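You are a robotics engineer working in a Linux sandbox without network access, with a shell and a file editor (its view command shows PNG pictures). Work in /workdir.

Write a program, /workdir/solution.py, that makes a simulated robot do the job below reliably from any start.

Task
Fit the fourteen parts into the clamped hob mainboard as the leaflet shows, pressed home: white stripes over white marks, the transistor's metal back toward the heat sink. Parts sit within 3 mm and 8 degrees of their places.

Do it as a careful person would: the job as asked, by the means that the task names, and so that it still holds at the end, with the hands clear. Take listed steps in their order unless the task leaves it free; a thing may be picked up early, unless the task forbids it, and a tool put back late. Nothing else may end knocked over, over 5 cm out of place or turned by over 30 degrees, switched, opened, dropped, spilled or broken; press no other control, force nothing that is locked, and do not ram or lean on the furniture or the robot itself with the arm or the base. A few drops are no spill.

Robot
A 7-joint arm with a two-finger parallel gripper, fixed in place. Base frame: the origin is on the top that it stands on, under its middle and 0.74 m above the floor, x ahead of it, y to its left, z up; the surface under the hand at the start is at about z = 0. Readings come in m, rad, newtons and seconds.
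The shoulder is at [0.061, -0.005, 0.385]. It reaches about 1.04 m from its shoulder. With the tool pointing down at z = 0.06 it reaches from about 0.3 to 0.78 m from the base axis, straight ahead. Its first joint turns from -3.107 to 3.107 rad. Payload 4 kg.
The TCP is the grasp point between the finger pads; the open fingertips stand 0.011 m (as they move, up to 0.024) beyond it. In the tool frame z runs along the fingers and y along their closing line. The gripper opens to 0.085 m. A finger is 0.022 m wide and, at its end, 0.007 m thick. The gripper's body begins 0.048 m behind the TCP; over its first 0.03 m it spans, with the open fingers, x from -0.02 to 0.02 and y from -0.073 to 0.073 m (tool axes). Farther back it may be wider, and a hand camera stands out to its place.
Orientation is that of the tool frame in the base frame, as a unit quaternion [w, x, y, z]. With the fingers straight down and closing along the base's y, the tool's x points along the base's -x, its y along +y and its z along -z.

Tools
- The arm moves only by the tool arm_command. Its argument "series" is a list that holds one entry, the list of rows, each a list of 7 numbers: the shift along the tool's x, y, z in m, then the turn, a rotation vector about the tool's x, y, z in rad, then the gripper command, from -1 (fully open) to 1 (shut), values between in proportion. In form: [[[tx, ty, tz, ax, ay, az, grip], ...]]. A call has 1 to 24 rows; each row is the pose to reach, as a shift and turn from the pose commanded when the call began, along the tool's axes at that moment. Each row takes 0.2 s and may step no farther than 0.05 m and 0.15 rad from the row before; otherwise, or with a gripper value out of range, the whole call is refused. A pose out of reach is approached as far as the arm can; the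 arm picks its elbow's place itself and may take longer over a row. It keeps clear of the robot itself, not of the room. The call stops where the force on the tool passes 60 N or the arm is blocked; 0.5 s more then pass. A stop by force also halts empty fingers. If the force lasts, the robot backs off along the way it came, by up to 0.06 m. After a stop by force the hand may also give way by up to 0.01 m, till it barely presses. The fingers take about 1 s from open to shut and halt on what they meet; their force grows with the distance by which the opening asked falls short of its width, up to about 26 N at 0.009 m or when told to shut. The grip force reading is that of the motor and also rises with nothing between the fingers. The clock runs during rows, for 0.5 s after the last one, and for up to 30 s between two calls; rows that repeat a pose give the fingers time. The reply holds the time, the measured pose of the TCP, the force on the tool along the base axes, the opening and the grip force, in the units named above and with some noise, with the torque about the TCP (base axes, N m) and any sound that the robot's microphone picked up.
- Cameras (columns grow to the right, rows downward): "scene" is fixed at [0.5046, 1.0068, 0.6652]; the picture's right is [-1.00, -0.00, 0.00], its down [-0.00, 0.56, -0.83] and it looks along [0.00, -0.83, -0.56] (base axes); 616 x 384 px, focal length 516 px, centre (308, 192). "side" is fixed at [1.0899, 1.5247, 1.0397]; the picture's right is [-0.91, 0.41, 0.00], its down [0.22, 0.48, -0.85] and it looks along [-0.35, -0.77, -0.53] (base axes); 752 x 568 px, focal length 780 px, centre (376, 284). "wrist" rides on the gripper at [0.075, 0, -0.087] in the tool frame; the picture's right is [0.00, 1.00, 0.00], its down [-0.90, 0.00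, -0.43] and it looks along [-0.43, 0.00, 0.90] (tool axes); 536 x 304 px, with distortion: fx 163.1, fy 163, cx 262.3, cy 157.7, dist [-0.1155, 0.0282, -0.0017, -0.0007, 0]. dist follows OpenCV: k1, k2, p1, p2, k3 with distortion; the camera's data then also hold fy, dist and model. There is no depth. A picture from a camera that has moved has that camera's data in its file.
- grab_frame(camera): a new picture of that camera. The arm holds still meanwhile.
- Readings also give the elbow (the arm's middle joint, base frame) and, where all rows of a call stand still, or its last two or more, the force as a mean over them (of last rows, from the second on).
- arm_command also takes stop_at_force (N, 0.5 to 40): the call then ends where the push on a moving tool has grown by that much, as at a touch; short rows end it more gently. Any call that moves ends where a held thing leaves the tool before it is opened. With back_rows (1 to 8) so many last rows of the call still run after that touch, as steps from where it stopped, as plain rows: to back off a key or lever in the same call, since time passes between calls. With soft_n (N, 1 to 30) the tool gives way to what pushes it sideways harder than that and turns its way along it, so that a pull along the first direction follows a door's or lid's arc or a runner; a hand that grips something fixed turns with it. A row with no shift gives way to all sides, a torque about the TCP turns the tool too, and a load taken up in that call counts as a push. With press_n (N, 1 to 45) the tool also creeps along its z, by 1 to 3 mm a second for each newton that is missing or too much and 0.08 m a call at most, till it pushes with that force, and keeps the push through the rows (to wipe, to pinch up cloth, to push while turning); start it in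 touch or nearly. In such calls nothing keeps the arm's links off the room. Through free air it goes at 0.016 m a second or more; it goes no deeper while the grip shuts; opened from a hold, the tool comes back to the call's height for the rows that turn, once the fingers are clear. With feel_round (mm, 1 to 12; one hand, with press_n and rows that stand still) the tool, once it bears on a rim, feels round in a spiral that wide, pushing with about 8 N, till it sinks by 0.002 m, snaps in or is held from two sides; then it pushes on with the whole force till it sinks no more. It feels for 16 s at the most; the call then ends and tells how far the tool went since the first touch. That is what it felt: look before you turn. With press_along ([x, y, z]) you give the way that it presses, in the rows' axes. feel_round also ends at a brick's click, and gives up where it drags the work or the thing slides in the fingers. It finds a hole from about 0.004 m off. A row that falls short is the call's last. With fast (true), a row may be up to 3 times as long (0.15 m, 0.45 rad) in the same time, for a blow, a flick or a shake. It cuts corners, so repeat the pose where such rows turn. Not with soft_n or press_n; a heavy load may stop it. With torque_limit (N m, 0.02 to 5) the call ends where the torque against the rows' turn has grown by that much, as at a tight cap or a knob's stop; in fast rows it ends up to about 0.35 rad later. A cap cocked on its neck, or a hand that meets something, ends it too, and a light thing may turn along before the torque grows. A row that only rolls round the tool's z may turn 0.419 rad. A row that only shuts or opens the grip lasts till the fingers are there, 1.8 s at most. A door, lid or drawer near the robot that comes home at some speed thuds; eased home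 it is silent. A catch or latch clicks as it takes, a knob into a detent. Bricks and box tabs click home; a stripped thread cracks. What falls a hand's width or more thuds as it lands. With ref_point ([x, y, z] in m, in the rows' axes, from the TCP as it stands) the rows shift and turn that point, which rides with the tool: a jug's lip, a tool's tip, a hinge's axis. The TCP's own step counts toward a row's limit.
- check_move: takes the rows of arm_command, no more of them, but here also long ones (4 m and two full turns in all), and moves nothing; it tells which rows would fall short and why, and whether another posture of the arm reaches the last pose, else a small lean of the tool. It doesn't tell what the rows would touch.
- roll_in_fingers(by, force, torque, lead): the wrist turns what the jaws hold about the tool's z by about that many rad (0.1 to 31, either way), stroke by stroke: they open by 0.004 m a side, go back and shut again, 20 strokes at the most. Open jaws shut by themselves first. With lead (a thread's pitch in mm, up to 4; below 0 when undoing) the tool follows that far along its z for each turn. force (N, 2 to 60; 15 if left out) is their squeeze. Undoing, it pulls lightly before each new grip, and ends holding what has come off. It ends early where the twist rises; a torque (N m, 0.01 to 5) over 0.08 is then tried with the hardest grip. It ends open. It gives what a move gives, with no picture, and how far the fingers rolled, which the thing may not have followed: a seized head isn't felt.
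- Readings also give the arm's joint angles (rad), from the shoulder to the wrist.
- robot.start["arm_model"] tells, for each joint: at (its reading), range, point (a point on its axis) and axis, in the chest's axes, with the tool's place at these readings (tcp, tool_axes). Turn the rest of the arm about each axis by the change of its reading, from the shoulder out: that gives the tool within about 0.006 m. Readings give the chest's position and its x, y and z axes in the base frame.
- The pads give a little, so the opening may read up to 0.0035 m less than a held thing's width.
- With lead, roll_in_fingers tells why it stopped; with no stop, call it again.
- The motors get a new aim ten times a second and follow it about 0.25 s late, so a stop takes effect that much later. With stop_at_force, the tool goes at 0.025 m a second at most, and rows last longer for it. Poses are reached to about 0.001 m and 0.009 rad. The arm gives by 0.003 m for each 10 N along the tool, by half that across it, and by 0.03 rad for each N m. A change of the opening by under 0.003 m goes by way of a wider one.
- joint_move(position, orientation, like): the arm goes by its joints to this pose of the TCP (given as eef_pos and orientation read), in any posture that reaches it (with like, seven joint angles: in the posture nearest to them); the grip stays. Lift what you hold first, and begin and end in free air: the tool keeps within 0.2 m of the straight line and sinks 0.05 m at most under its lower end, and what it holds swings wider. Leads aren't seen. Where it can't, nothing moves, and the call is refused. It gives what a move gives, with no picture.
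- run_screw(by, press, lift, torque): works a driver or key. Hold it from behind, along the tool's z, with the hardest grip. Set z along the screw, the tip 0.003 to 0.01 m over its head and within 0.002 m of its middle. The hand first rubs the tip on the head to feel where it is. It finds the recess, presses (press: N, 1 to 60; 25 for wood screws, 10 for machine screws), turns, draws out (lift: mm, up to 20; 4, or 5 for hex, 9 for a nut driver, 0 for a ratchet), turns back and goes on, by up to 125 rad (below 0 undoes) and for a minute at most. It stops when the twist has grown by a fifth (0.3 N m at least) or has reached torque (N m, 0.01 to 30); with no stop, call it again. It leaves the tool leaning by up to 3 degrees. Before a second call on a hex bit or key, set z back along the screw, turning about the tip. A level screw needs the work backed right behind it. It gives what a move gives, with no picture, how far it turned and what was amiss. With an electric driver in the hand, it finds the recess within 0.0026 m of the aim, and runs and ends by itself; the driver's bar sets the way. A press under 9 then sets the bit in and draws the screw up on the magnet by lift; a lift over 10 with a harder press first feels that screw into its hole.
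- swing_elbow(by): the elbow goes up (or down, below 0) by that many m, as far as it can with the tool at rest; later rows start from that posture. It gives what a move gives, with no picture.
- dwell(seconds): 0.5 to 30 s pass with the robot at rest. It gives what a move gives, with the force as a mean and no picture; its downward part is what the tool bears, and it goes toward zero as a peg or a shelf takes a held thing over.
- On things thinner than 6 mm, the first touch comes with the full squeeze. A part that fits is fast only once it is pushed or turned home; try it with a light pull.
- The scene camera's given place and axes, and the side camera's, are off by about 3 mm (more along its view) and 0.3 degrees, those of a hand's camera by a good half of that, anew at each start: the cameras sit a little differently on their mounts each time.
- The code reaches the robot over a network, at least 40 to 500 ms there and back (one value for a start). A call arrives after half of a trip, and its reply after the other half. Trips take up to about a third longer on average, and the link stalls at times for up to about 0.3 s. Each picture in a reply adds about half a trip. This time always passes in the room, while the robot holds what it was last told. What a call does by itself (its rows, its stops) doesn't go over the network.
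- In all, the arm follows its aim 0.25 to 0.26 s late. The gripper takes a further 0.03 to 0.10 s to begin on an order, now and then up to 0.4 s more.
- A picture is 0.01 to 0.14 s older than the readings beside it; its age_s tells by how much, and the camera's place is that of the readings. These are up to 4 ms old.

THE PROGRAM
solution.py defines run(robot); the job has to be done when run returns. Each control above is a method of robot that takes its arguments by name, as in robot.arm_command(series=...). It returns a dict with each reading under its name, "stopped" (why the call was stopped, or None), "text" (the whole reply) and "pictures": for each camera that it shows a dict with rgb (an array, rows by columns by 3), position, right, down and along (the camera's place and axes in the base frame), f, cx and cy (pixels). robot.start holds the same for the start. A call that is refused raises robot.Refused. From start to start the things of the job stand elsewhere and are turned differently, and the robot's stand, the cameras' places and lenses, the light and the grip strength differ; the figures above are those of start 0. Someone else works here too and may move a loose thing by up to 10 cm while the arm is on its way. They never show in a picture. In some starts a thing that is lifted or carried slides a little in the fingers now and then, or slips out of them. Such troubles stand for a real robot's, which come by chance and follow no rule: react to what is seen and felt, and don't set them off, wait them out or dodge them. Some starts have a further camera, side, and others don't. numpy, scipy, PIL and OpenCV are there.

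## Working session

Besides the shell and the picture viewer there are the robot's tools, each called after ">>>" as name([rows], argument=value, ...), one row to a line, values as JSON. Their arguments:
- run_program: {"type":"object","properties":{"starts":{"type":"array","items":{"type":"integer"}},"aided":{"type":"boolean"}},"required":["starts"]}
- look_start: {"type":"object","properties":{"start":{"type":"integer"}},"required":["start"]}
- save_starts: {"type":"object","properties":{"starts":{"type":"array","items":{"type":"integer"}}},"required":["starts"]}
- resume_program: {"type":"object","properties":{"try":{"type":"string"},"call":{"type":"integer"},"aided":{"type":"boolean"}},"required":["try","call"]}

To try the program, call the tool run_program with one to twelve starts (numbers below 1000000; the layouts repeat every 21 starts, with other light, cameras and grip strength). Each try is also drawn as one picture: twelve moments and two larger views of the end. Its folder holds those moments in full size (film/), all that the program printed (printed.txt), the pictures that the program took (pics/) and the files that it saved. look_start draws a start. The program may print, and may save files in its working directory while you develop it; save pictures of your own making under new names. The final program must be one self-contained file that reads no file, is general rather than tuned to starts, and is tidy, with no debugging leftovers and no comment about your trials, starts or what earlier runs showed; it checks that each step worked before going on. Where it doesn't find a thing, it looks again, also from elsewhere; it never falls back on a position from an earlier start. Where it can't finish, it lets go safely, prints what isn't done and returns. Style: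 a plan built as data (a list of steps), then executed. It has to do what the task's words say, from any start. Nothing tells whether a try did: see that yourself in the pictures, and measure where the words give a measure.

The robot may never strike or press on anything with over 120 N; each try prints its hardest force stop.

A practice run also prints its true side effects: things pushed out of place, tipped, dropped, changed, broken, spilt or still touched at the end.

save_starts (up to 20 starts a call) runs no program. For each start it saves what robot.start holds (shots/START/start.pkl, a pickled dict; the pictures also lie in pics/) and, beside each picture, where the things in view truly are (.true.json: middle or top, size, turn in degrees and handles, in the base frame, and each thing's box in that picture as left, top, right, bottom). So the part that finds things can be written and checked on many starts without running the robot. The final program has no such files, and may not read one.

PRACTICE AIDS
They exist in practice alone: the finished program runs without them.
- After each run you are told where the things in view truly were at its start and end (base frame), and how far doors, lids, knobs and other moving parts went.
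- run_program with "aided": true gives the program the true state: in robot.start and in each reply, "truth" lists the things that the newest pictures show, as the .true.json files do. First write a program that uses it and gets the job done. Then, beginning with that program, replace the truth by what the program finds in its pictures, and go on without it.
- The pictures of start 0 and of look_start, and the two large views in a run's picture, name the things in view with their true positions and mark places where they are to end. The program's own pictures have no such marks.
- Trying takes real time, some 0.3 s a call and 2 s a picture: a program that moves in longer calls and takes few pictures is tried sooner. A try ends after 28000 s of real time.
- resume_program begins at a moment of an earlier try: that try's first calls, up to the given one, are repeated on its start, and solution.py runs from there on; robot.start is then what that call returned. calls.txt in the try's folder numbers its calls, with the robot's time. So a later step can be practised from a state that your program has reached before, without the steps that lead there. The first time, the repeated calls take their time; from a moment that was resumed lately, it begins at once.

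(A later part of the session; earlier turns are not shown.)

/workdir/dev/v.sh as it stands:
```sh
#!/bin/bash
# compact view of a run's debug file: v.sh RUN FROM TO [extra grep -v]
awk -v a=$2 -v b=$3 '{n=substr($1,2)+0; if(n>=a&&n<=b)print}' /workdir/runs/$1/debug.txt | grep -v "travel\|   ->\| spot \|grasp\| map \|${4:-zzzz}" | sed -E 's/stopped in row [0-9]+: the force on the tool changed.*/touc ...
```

```bash
cd /workdir && dev/v.sh 012_start0 48 400 "hover\|descend\|inspect" | cut -c1-130
```

```text
#50 NO TRAVEL [ 0.459 -0.119 0.008 ] [0.499 0.866 0.8 ] None
#58 grab relay 2.995 [[-1,0,0],[0,-0.64,-0.77]]
#66 shut 0.018 0.019 [-0.285 0.128 0.000] [0.4 1.4 1. ]
#70 held truth ([0.506,0.096,0.041],45,0) model [0.505 0.095 0.041]
#78 poke (0,0) [-0.5 0. 6.7] [-0.7 -0. 6.2] [0.6 2.5 2.8] None
#83 poke (0.7,0) [ 0.4 -0.1 7. ] [0.5 0.2 5.1] [-0.7 -0.4 3.5] None
#88 poke (1.4,0) [1. 0.2 7.3] [1.6 0.2 5.7] [0. 1.1 3.4] None
#93 poke (2.1,0) [ 2.1 -0.3 7.5] [ 2.4 -0.1 6.3] [-0.2 0.3 2.8] None
#98 poke (-0.7,0) [-0.4 0.1 6.7] [-0.2 0.2 5.5] [-0. 0.6 3. ] None
#103 poke (-1.4,0) [-1.5 0.1 6.4] [-1.5 0.2 6.1] [-0.4 0.6 4.4] None
#108 poke (-2.1,0) [-2.3 -0.2 7.2] [-2. -0.5 6.2] [-0.1 0.6 4. ] None
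#113 poke (0,0) [-0.1 0.4 8.1] [1.1 0. 5.3] [-0.8 2.7 5.2] None
#118 poke (0,0.7) [-0.3 0.3 7.2] [-0.2 -0.1 5.7] [-0.2 1. 4. ] None
#123 poke (0,1.4) [0.5 1. 7.2] [0.7 1. 5.5] [ 0. -0.1 2.3] None
#128 poke (0,2.1) [-0.8 1.9 7.4] [0.3 2. 4.9] [-0.4 0.4 4.6] None
#133 poke (0,-0.7) [-0.4 -1.5 7. ] [ 0.2 -1.6 6.1] [0.2 0.3 2.4] None
#138 poke (0,-1.4) [-0.7 -2.2 6.5] [-0.7 -1.9 5.7] [ 0.7 -0.3 3.2] None
#143 poke (0,-2.1) [ 0.1 -2. 7.2] [ 0.3 -2.2 6.1] [0.3 0.7 2.5] None
#148 poke (0,0) [0.3 0.9 6.9] [0.7 0.7 5.6] [ 0.3 -0.3 2.7] None
#150 held truth ([0.506,0.096,0.033],45,3) model [0.505 0.095 0.033]
#151 DETOUR 2 0.16 [ 1.36 1.27 1. 2.08 -1.17 0.26 -0.51] [ 1.09 1.31 0.72 1.3 0.01 0.66 -1.64]
#158 foam [1.4 0.7 6.4] [ 0. -0.4 0.7] None
#159 foam [1.3 0.8 6.3] [-0.1 -0.2 3.1] None
#160 foam [1.3 0.8 6.3] [-1.1 -0.1 4.8] None
#161 foam [1.4 0.9 6.2] [-1.4 -0.7 6.4] None
#162 foam [1.5 1. 6.2] [-1.6 -2.3 5.7] None
#163 foam [1.6 0.9 6.2] [-3.4 -0.4 7.5] None
#164 foam [1.8 1. 6.1] [-0.7 -0.6 8.2] None
#165 foam [1.9 1. 6.1] [-1.8 0.1 10.8] None
#166 truth ([0.645,0.24,0.025],45,3)
#171 released ([0.634,0.248,0.022],45,90)
#185 grab relay 3.123 [[-1,0,0],[0,-0.56,-0.83]]
#191 shut 0.019 0.019 [-0.532 0.145 -0.102] [ 0. 0.3 -0.1]
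#198 push [ 0.6 -0.1 7.4] [-0.8 -0.8 -0.6] None
#199 push [-0.2 -0.1 6.7] [ 0.1 -3. 0.4] None
#200 push [-0.2 0.1 5.6] [-0.2 -0.9 1.3] None
#201 push [-0.1 0. 5.4] [ 0.6 -0.8 3.2] None
#202 push [ 0.1 -0. 5. ] [-0.6 -1.6 4.9] None
#203 push [ 0.5 -0.1 4.3] [-1.6 -0.4 4. ] None
#204 push [ 0.5 -0.1 3.9] [-0.3 -0.1 3.7] None
#205 push [ 0.7 -0. 3.1] [-1.3 -0.2 6.1] None
#206 push [ 0.7 -0. 2.8] [ 0. -0.6 6.3] None
#207 push [ 1.1 -0.1 0.2] [-0.4 0.3 5.8] snap
#211 end ([0.506,0.097,0.025],-135,1)
#220 move purple can set_down 8.5 4.1 0.012 0.004 [[-1,-0.2,0],[0.2,-1,0]] at [-15,-135,5.9] up [-0.24,0.97,0] yaw -61
#229 shut 0.012 0.012 [ 0.113 -0.066 0.334] [ 0. -1. -0.4]
#233 down [ 0.857 -0.586 0.2 ] [ 0. 0.3 -0.4] touch
#244 grab purple can 1.894 [[-0.97,-0.26,0],[0.17,-0.62,-0.77]]
#252 shut 0.011 0.012 [-0.170 -0.042 0.217] [0.2 0.2 0.6]
#256 held truth ([0.463,0.054,0.044],-120,1) model [0.463 0.054 0.044]
#264 poke (0,0) [ 0.6 -0.7 7.3] [ 0.4 -0.4 7.1] [ 1.3 -0.4 6.8] None
#269 poke (0.7,0) [ 0.6 -0.3 7.4] [ 0.5 -0.4 7.4] [ 1.8 -1.1 9.7] None
#274 poke (1.4,0) [ 1.9 -0.6 5.8] [ 1.8 -0.4 5.5] [-0. -0.2 2.6] None
#279 poke (2.1,0) [1.5 0.7 6.6] [1.3 0.4 5.4] [-1.4 0.1 2.6] None
#284 poke (-0.7,0) [-0.9 -0.1 7.2] [-0.9 -0.1 7.2] [ 0.9 -1.4 7.6] None
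#289 poke (-1.4,0) [-2.4 -0.6 7.2] [-1.7 -0.5 5.2] [ 0.3 -0. 2.6] None
#294 poke (-2.1,0) [-1.4 0.4 6.6] [-1.4 0.4 6.6] [0.3 0.2 4.6] None
#299 poke (0,0) [0.2 0.1 7. ] [0.1 0.1 7.1] [ 1.2 -1. 7.2] None
#304 poke (0,0.7) [-0.3 0.2 7. ] [-0.3 0.2 7. ] [ 0.9 -1.2 7. ] None
#309 poke (0,1.4) [0.5 0.9 7.9] [0.4 1.4 5.2] [ 0.3 -0.7 2.8] None
#314 poke (0,2.1) [0.7 2.1 7. ] [0.6 2. 6.3] [ 0.9 -1. 4.5] None
#319 poke (0,-0.7) [ 0.6 -1.5 6.9] [ 0.9 -1.5 5.1] [ 0.3 -0.3 2.3] None
#324 poke (0,-1.4) [ 0. -0.7 5.8] [-0.1 -0.6 5.3] [-0.2 0.1 1.1] None
#329 poke (0,-2.1) [ 0.7 -1.1 5.8] [ 0.6 -1.2 5.4] [-0.3 0.2 0.8] None
#334 poke (0,0) [ 0.8 -0.2 7. ] [ 0.6 -0. 5.2] [ 0.5 -0. 2.8] None
#336 held truth ([0.463,0.054,0.036],-122,6) model [0.463 0.053 0.036]
#341 foam [0.2 0. 6.9] [-0.8 0. 0.7] None
#342 foam [0.3 0. 7. ] [0. 0.3 0.6] None
#343 foam [ 0.2 -0.1 5.4] [ 0.1 -0.3 0.6] None
#344 foam [-0. -0.2 5.4] [2. 0.9 1.5] None
#345 foam [-0.1 -0.2 5.3] [1.3 0. 5.1] None
#346 foam [-0.2 -0.2 5.3] [ 1.3 -0.1 5.6] None
#347 foam [-0.2 -0.2 5.3] [-0.4 -0.5 7. ] None
#348 foam [-0.3 -0.1 5.3] [ 0.7 -2. 8.1] None
#349 foam [-0.3 0. 5.3] [-0.6 -2.3 9.8] None
#350 truth ([0.642,0.24,0.027],-152,6)
#356 released ([0.65,0.228,0.02],-150,90)
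#364 grab purple can 1.826 [[-0.97,0.23,0],[0.16,0.69,-0.71]]
#372 shut 0.012 0.012 [ 0.884 0.084 -0.063] [ 0.1 0. -0.5]
#379 push [ 0.4 -0.4 7.4] [0.5 0.9 3.2] None
#380 push [ 0.4 -0.4 7.3] [0.3 0.1 5.7] None
#381 push [ 0.3 -0.3 7.3] [ 0. -0.8 8.2] None
#382 push [ 0.3 -0.3 7.3] [-0.8 0.2 8.8] None
#383 push [ 0.5 -0.2 6.9] [ 0.7 -0.7 9.5] None
#384 push [ 0.3 -0.3 6.1] [ 0.3 -1.4 10.1] None
#385 push [ 0.3 -0.1 5.2] [ 0.6 -0.3 11.7] None
#386 push [0.4 0.4 5. ] [ 0.1 -0.2 13.6] None
#387 push [0.4 0.4 5. ] [ 0.4 0.1 13.9] None
#388 push [0.4 0.3 5. ] [ 0.6 -0.3 16.1] None
#392 end ([0.463,0.054,0.033],-135,3)
```

```bash
cd /workdir && ls && wc -l src/*.py dev/*.py && cat build.sh && cat src/i_job.py
```

```text
__pycache__
build.sh
debug.txt
dev
old
pics
runs
shots
solution.py
src
start0
tab.py
up.py
v
    89 src/a_geom.py
   199 src/b_parts.py
   180 src/c_arm.py
   125 src/d_world.py
   217 src/e_board.py
   194 src/f_sight.py
   166 src/g_scene.py
   110 src/g_travel.py
   118 src/h_plan.py
   352 src/i_job.py
    25 dev/b0.py
    49 dev/ba0.py
    84 dev/base.py
    75 dev/board.py
    16 dev/c1.py
     9 dev/calls.py
    31 dev/dbg.py
    31 dev/e1.py
    58 dev/e2.py
    44 dev/e3.py
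    16 dev/ex.py
    25 dev/fake.py
    80 dev/fk.py
    25 dev/fk2.py
    45 dev/kin.py
    48 dev/lay.py
    68 dev/lib.py
    13 dev/m2.py
     5 dev/m3.py
    18 dev/m4.py
    12 dev/mont.py
    16 dev/o1.py
     6 dev/o2.py
    12 dev/pics.py
    18 dev/s0.py
     4 dev/s1.py
    12 dev/s2.py
    14 dev/s3.py
    14 dev/scenes.py
    17 dev/servo.py
    11 dev/t.py
    12 dev/t1.py
    32 dev/t2.py
    11 dev/t2r.py
    32 dev/t3.py
    20 dev/t4.py
    23 dev/t5.py
    23 dev/t6.py
     3 dev/tags.py
     8 dev/tail.py
   230 dev/x1.py
    49 dev/x2.py
    54 dev/x3.py
  3148 total
#!/bin/bash
cd /workdir; cat src/a_geom.py dev/dbg.py $(ls src/[b-z]_*.py) "$@" dev/tail.py > solution.py; python3 -m py_compile solution.py


# ---------------------------------------------------------------- the job

CLOSE = (0.065, 0.08, 0.1, 0.125, 0.16, 0.2, 0.26)
STIFFNESS = 2300
ATTEMPTS = 10


class Trouble(Exception):
    pass


class Job:
    def __init__(self, robot):
        self.robot, self.arm, self.scene = robot, Arm(robot), Scene()
        self.gains, self.mount, self.overview, self.surveys = np.ones(3), np.zeros(6), [], 0
        self.camera = inverse(self.arm.pose) @ Picture(robot.start['pictures']['wrist'], self.gains).pose

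    # ---- looking

    def picture(self, balance=False):
        data = self.robot.grab_frame(camera='wrist')['pictures']['wrist']
        self.gains = white_balance(data['rgb']) if balance else self.gains
        return tag(Picture(data, self.gains, Thing(hand_solids(self.arm.width), self.arm.pose)).mounted(self.mount), self)

    def look(self, target, direction, radius, distances, cover=0.0, balance=False):
        """A picture of this place in a list, or none; all that is lower than the cover counts as in the way."""
        obstacles = self.scene.obstacles()
        obstacles.table += cover
        goal = viewpoint(self.arm, self.camera, target, unit(direction), radius, distances, obstacles)
        if goal is None:
            debug('NO VIEW', target, direction)
            return []
        if not travel(self.arm, goal, obstacles, LOOK_OPENING):
            debug('NO TRAVEL', target, direction, self.arm.stopped)
            self.arm.rise(0.03)
            return []
        return [self.picture(balance)]

    def find_board(self):
        scene, arm = self.scene, self.arm
        data = self.robot.start['pictures']['scene']
        guesses = [pose[:3, 3] for vote, pose in boards_in(Picture(data, white_balance(data['rgb'])), (0.1, 0), 1.6) if vote > 0.55]
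        guesses += [arm.kinematics.pose([azimuth, 0.38, 0, 0, 0, 0])[:3, 3] for azimuth in (0, -0.8, -1.6, 0.8, 1.6)]
        arm.rise(max(0, 0.34 - arm.aim[2, 3]))
        for place in guesses:
            for picture in self.look(place, Z, 0.13, (0.45,), 0.28, balance=True):
                vote, pose = boards_in(picture, place, 0.8)[0]
                debug('board', round(vote, 2), pose[:3, 3])
                if vote > 0.6:
                    scene.board.pose = pose
                    scene.tall.append(Thing([block('any', 3000, 100, 0, 900, y=300)], scene.floor()))
                    return
        raise Trouble('the board is not to be seen')

    def map_table(self):
        """From high up, find the leaflet, the wall and the foam blocks."""
        self.overview = []
        for places in (((-0.42, 0.05), (0, 0), (0.42, 0.05)), ((0.3, -0.15), (-0.3, -0.15), (-0.5, 0.1))):
            for u, v in places:
                self.overview += self.look(apply(self.scene.floor(), (u, v, 0)), Z, 0.13, (0.42, 0.48), 0.28)
            if self.overview and self.scene.map_out(self.overview):
                return
        if len(self.scene.tall) < 3:
            raise Trouble('the table is not to be seen')

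    def measure_board(self):
        """Find the board's exact place and the camera's mounting error from the holes."""
        scene, holes = self.scene, np.vstack([part.pins + part.seat for part in self.scene.parts])
        for swerve in (0, 1.0, 2.0):
            pictures = self.look(scene.board.pose[:3, 3], Z, 0.09, (0.22, 0.26, 0.3), 0.05)
            for vote, pose in boards_in(pictures[0], scene.board.pose[:3, 3], 0.4)[:1] if pictures else ():
                scene.board.pose = pose if vote > 0.6 else scene.board.pose
            for u, way in ((-0.05, -0.35 * Y), (0.05, 0.4 * X), (0.03, -0.4 * Y), (-0.03, -0.4 * X)):
                direction = scene.board.pose[:3, :3] @ (Z + turn(swerve * Z) @ way)
                pictures += self.look(apply(scene.board.pose, (u, 0, 0)), direction, 0.065, (0.14, 0.17, 0.21), 0.05)
            if len(pictures) > 2:
                board, mount, share = calibrate(pictures, scene.board.pose, holes)
                debug('CAL', board[:3, 3], mount * 1000, share)
                if share > 0.45:
                    scene.board.pose, self.mount = board, mount
                    return
        raise Trouble("the board's holes are not to be seen")

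    def survey(self):
        """Look the table over and find all loose parts anew."""
        scene, pictures = self.scene, []
        if self.surveys:
            self.map_table()
        du, dv, lower = ((0, 0, 0), (0.05, 0.04, 0.04), (-0.05, -0.04, 0.04))[self.surveys % 3]
        self.surveys += 1
        for u, v in ((-0.14, -0.16), (-0.4, -0.16), (-0.4, 0.16), (-0.14, 0.08), (0.14, 0.08), (0.4, 0.16), (0.42, -0.08), (0.14, -0.12)):
            place = apply(scene.floor(), (u + du, v + dv, 0.01))
            pictures += self.look(place, Z, 0.07, np.array([0.21, 0.26, 0.33]) - lower, UNSEEN_HEIGHT * (self.surveys == 1))
        for foam in scene.foams:
            front = turn(0.5 * np.sign(du) * Z) @ -scene.board.pose[:3, 1]
            pictures += self.look(foam.pose[:3, 3], Z + 0.9 * front, 0.07, (0.16, 0.2, 0.25), 0.05)
        scene.map_out([picture.mounted(self.mount) for picture in self.overview] + pictures)
        for part in scene.parts:
            part.pose = part.pose if part.fitted else None
        scene.spot(pictures)
        scene.find_clutter(pictures)
        note('survey', self, None, self.overview + pictures)
        debug('   errors', [(part.name, truth_text(scene, part, part.pose)[:28]) for part in scene.parts if part.pose is not None and truth_off(scene, part) > 0.008])
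        debug('SURVEY', self.arm.reply['time'], len(pictures), [part.name for part in scene.parts if part.pose is None], len(scene.clutter))

    def inspect(self, part):
        """Find the part's exact pose from close by, and correct those of its neighbours."""
        scene, pictures, guess = self.scene, [], None
        if part.pose is None:
            self.survey()
        if part.pose is None:
            raise Trouble('it is not to be seen')
        side = unit(part.pose[:3, 1 if part.shape != 'rod' and abs(part.pose[2, 2]) > 0.7 else 2] * (1, 1, 0))
        side = np.cross(Z, part.pose[:3, 0]) if part.shape == 'rod' else side
        for directions in ((Z, side, -side), (np.cross(Z, side), np.cross(side, Z))):
            for direction in directions:
                pictures += self.look(apply(part.pose, part.middle), direction + 0.8 * Z, part.radius, CLOSE)
            for _ in range(2):
                place = apply(part.pose, part.middle)
                guess = scene.judge(part, place, pictures, 5)
                if guess is None or guess.fit < 0.12:
                    break
                part.pose = guess.pose
                if np.linalg.norm(apply(part.pose, part.middle) - place) < 8 * MM:
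                    break
            debug('inspect', part.name, len(pictures), guess and (round(guess.fit, 2), round(guess.match, 2), round(guess.lead, 3), guess.leaning, pose_text(scene, part, guess.pose), truth_text(scene, part, guess.pose)))
            note('inspect', self, part, pictures)
            if guess is None or guess.fit < 0.12 or guess.match > 0.4 and guess.lead > part.lead and len(pictures) > 2:
                break
        if guess is None or guess.fit < 0.2 or guess.match < 0.25:
            part.missed.append(apply(part.pose, part.middle))
            part.pose = None
            raise Trouble('it is not where it seemed to be')
        for other in scene.loose_near(part.pose, part, 0.06):
            better = scene.judge(other, apply(other.pose, other.middle), pictures, 3)
            other.pose = better.pose if better and better.fit > 0.3 else other.pose
        return guess

    # ---- handling

    def approach(self, goal, obstacles, opening=None, load=()):
        """Bring the tool to rest straight above the goal, clear of everything."""
        arm = self.arm
        points = np.vstack([HAND, finger_points(opening or arm.width), np.reshape(load, (-1, 3))])
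        hover = obstacles.above(goal, points, 10 * MM)
        if not travel(arm, hover, obstacles, opening, load, [goal]):
            raise Trouble(arm.stopped or 'the arm finds no way there')
        return hover[2, 3] - goal[2, 3]

    def descend(self, goal, point, heights, force=3):
        """Bring this point of the tool down to these heights over its goal in turn; tells whether nothing was met."""
        for height in heights:
            ok = self.arm.steer(shifted(goal, Z * height * MM), point, step=4 * MM, stop_at_force=force)
            debug('  descend', height, (-self.arm.miss(goal, point) * 1000).round(1), round(gap(goal, self.arm.pose)[1], 3), ok)
            if not ok:
                return False
        return True

    def pick(self, part, move):
        """Take the part up; gives its pose in the tool's frame."""
        arm, grip, goal = self.arm, move.grip, part.pose @ move.grip.hand
        opening, tips = min(grip.width + 2 * move.play, STROKE), Z * fingertip(grip.width)
        rise = self.approach(goal, self.scene.obstacles(), opening)
        match = self.scene.match(part, part.pose, [self.picture()])
        debug('hover', match, arm.width, opening)
        if match is not None and match < 0.05:
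            raise Trouble('it has been moved')
        self.descend(goal, tips, (rise / MM - 5, 3, 0))
        if arm.pose[2, 3] > goal[2, 3] + 3 * MM:
            debug('early', (arm.pose[:3, 3] - goal[:3, 3]) * 1000, arm.force)
            arm.rise(rise)
            raise Trouble('the fingers met something')
        if not arm.stopped and np.linalg.norm(arm.miss(goal, tips)) > 0.6 * MM:
            self.descend(goal, tips, [0])
        arm.open_to(0, wait=1)
        off = inverse(goal) @ arm.pose
        debug('shut', arm.width, grip.width, off[:3, 3] * 1000, arm.force)
        if not -3.5 * MM - PIN * abs(grip.hand[2, 1]) < arm.width - grip.width < 3 * MM:
            arm.open_to(max(opening, arm.width + 4 * MM))
            arm.rise(rise)
            raise Trouble('the fingers did not shut on it as they should')
        arm.rise(rise)
        return inverse(grip.hand @ frame(turn(turn_vector(off[:3, :3]) * Y), off[:3, 3] * (1, 0, 1)))

    def carry(self, part, held, pose):
        """Bring the held part to rest above this pose; gives the tool's pose for it, and the height above that."""
        self.check_hold(part)
        goal = pose @ inverse(held)
        try:
            return goal, self.approach(goal, self.scene.obstacles([part]), load=apply(held, part.skin))
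        finally:
            self.check_hold(part)

    def check_hold(self, part):
        if self.arm.width < 1.5 * MM:
            part.pose = None
            self.arm.open_to(LOOK_OPENING)
            raise Trouble('it slipped out of the fingers')

    def let_go(self, play, rise):
        arm = self.arm
        for _ in range(3):
            if arm.force[2] > 2:
                arm.move(shifted(arm.aim, Z * arm.force[2] / STIFFNESS))
        arm.aim = arm.pose
        arm.open_to(min(arm.width + 2 * play + MM, STROKE))
        arm.rise(rise)

    def set_down(self, part, held, pose):
        goal, rise = self.carry(part, held, pose)
        if self.descend(goal, apply(held, part.middle), [2], 2):
            self.arm.move(shifted(self.arm.aim, -12 * MM * Z), step=MM, rest=0, stop_at_force=2)
        debug('down', (self.arm.pose[:3, 3] - goal[:3, 3]) * 1000, self.arm.force, self.arm.stopped)
        part.pose = self.arm.pose @ held
        self.let_go(PLAY, rise)

    def press(self, force, rows=7, **options):
        """Push straight down; tells whether something snapped home."""
        arm = self.arm
        arm.follow([arm.aim] * rows, press_n=force, press_along=(-arm.aim[2, :3]).tolist(), **options)
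        return 'snap' in str(arm.reply.get('heard'))

    def plug_in(self, part, held, seat):
        """Feel the pins into their holes and press the part home."""
        arm = self.arm
        home, rise = self.carry(part, held, seat)

        def height():
            debug('   at', (seat[:3, :3].T @ (arm.pose[:3, 3] - home[:3, 3]) * 1000).round(1), (seat[:3, :3].T @ arm.force).round(1), arm.width, arm.reply.get('heard'), arm.reply['text'].split('time:')[0][:150])
            return arm.pose[2, 3] - home[2, 3]

        snapped = False
        if not self.lower(home[2, 3] + PIN + 3 * MM, 3):
            arm.settle(shifted(home, Z * (PIN + 3 * MM)), 0.4 * MM, stop_at_force=3)
            height()
            arm.move(shifted(arm.aim, -Z * (PIN + 3 * MM)), step=MM, rest=0, stop_at_force=2.5)
        if height() < PIN + 5 * MM:
            snapped = self.press(10)
            if not snapped and height() > 3.5 * MM:
                snapped = self.press(12, 3, feel_round=4)
            for force in (16, 22):
                if not snapped and height() < 4.5 * MM:
                    snapped = self.press(force)
        height()
        if not snapped:
            arm.rise(rise + max(arm.force[2], 0) / STIFFNESS)
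            raise Trouble('it did not snap home')
        self.press(14, 3)
        part.pose, part.fitted = seat, True
        self.let_go(TIGHT_PLAY, rise)

    def clip_in(self, part, held, over):
        """Lay the fuse on its clips and press it in with the shut fingertips."""
        arm, scene = self.arm, self.scene
        goal, rise = self.carry(part, held, over)
        if not self.lower(goal[2, 3] + 4 * MM, 3):
            arm.settle(shifted(goal, 4 * MM * Z), 0.4 * MM)
            arm.move(shifted(arm.aim, -8 * MM * Z), step=MM, rest=0, stop_at_force=2)
        debug('on clips', (arm.pose[:3, 3] - goal[:3, 3]) * 1000, arm.force)
        part.pose = shifted(over, -2 * MM * Z)
        self.let_go(TIGHT_PLAY, rise)
        seat = shifted(scene.seats(part)[0], 2 * MM * Z)
        presses = [seat @ frame(turn(yaw * DEG * Z) @ DOWNWARD, Z * (part.size[2] + fingertip(0))) for yaw in (90, -90)]
        home = max(presses, key=lambda T: arm.kinematics.ease(T) - 0.05 * gap(T, arm.aim)[1])
        arm.open_to(0)
        rise = self.approach(home, scene.obstacles())
        arm.settle(shifted(home, rise * Z), 0.4 * MM)
        self.lower(home[2, 3], 2.5)
        debug('fuse touch', (arm.pose[:3, 3] - home[:3, 3]) * 1000, arm.force)
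        for force in (10, 18, 28):
            if not part.fitted:
                part.fitted = self.press(force)
                debug('fuse press', (arm.pose[:3, 3] - home[:3, 3]) * 1000, arm.force, arm.reply.get('heard'))
        arm.rise(rise + max(arm.force[2], 0) / STIFFNESS)
        part.pose = seat if part.fitted else None
        if not part.fitted:
            raise Trouble('it did not snap into its clips')

    def transfer(self, part, move, finish):
        """Pick the part up and finish with it; if that fails, it goes back to where it was."""
        origin = part.pose
        debug('move', part.name, finish.__name__, round(move.score, 1), round(move.grip.hold, 1), move.grip.width, move.play, (move.grip.hand[:3, :3]).round(1)[:, 1:].T.tolist(), pose_text(self.scene, part, move.goal))
        part.failed.append(move.grip.hand[:3, :3])
        held = self.pick(part, move)
        try:
            finish(part, held, move.goal)
        except Trouble:
            if self.arm.grip == 1 and self.arm.width > 1.5 * MM:
                self.set_down(part, held, origin)
            raise
        part.failed.pop()

    def set_aside(self, part, on_side=False):
        move = Planner(self.scene, self.arm.kinematics, part).staging(on_side)
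        if move:
            self.transfer(part, move, self.set_down)
        return move is not None

    def advance(self, part):
        """Bring the part one move nearer to being fitted."""
        scene = self.scene
        for other in scene.loose_near(scene.seats(part)[0], part, 14 * MM)[:1]:
            self.inspect(other)
            if other in scene.loose_near(scene.seats(part)[0], part, 14 * MM) and self.set_aside(other):
                return
        guess = self.inspect(part)
        blind = part.shape == 'can' and part.pose[2, 2] > 0.9 and guess.lead < 0.02
        planner = Planner(scene, self.arm.kinematics, part)
        moves = [] if guess.leaning or blind else planner.fittings(part.pose, planner.obstacles)
        if moves:
            return self.transfer(part, moves[0], self.clip_in if part.shape == 'rod' else self.plug_in)
        if self.set_aside(part, blind):
            return
        for other in scene.loose_near(part.pose, part, 0.05) + scene.loose_near(scene.seats(part)[0], part, 0.05):
            self.inspect(other)
            if self.set_aside(other):
                return
        part.pose = None
        raise Trouble('the fingers find no hold on it')

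    def fit(self, name):
        part = next(part for part in self.scene.parts if part.name == name)
        for _ in range(ATTEMPTS):
            debug('=====', name, self.arm.reply['time'])
            try:
                self.advance(part)
            except Trouble as trouble:
                print(f'{name}: {trouble}; trying again')
                debug('TROUBLE', trouble)
            if part.fitted:
                return
        raise Trouble(f'the {name} is not fitted')

    def withdraw(self):
        self.arm.rise(max(0, 0.16 - self.arm.aim[2, 3]))


def run(robot):
    job = Job(robot)
    plan = [(job.find_board,), (job.map_table,), (job.measure_board,), (job.survey,),
            *[(job.fit, part.name) for part in job.scene.parts]]
    for action, *arguments in plan:
        try:
            action(*arguments)
        except Trouble as trouble:
            print(f'Not done: {trouble}')
            if action != job.fit:
                break
    job.withdraw()
    print('Not fitted:', [part.name for part in job.scene.parts if not part.fitted])
```

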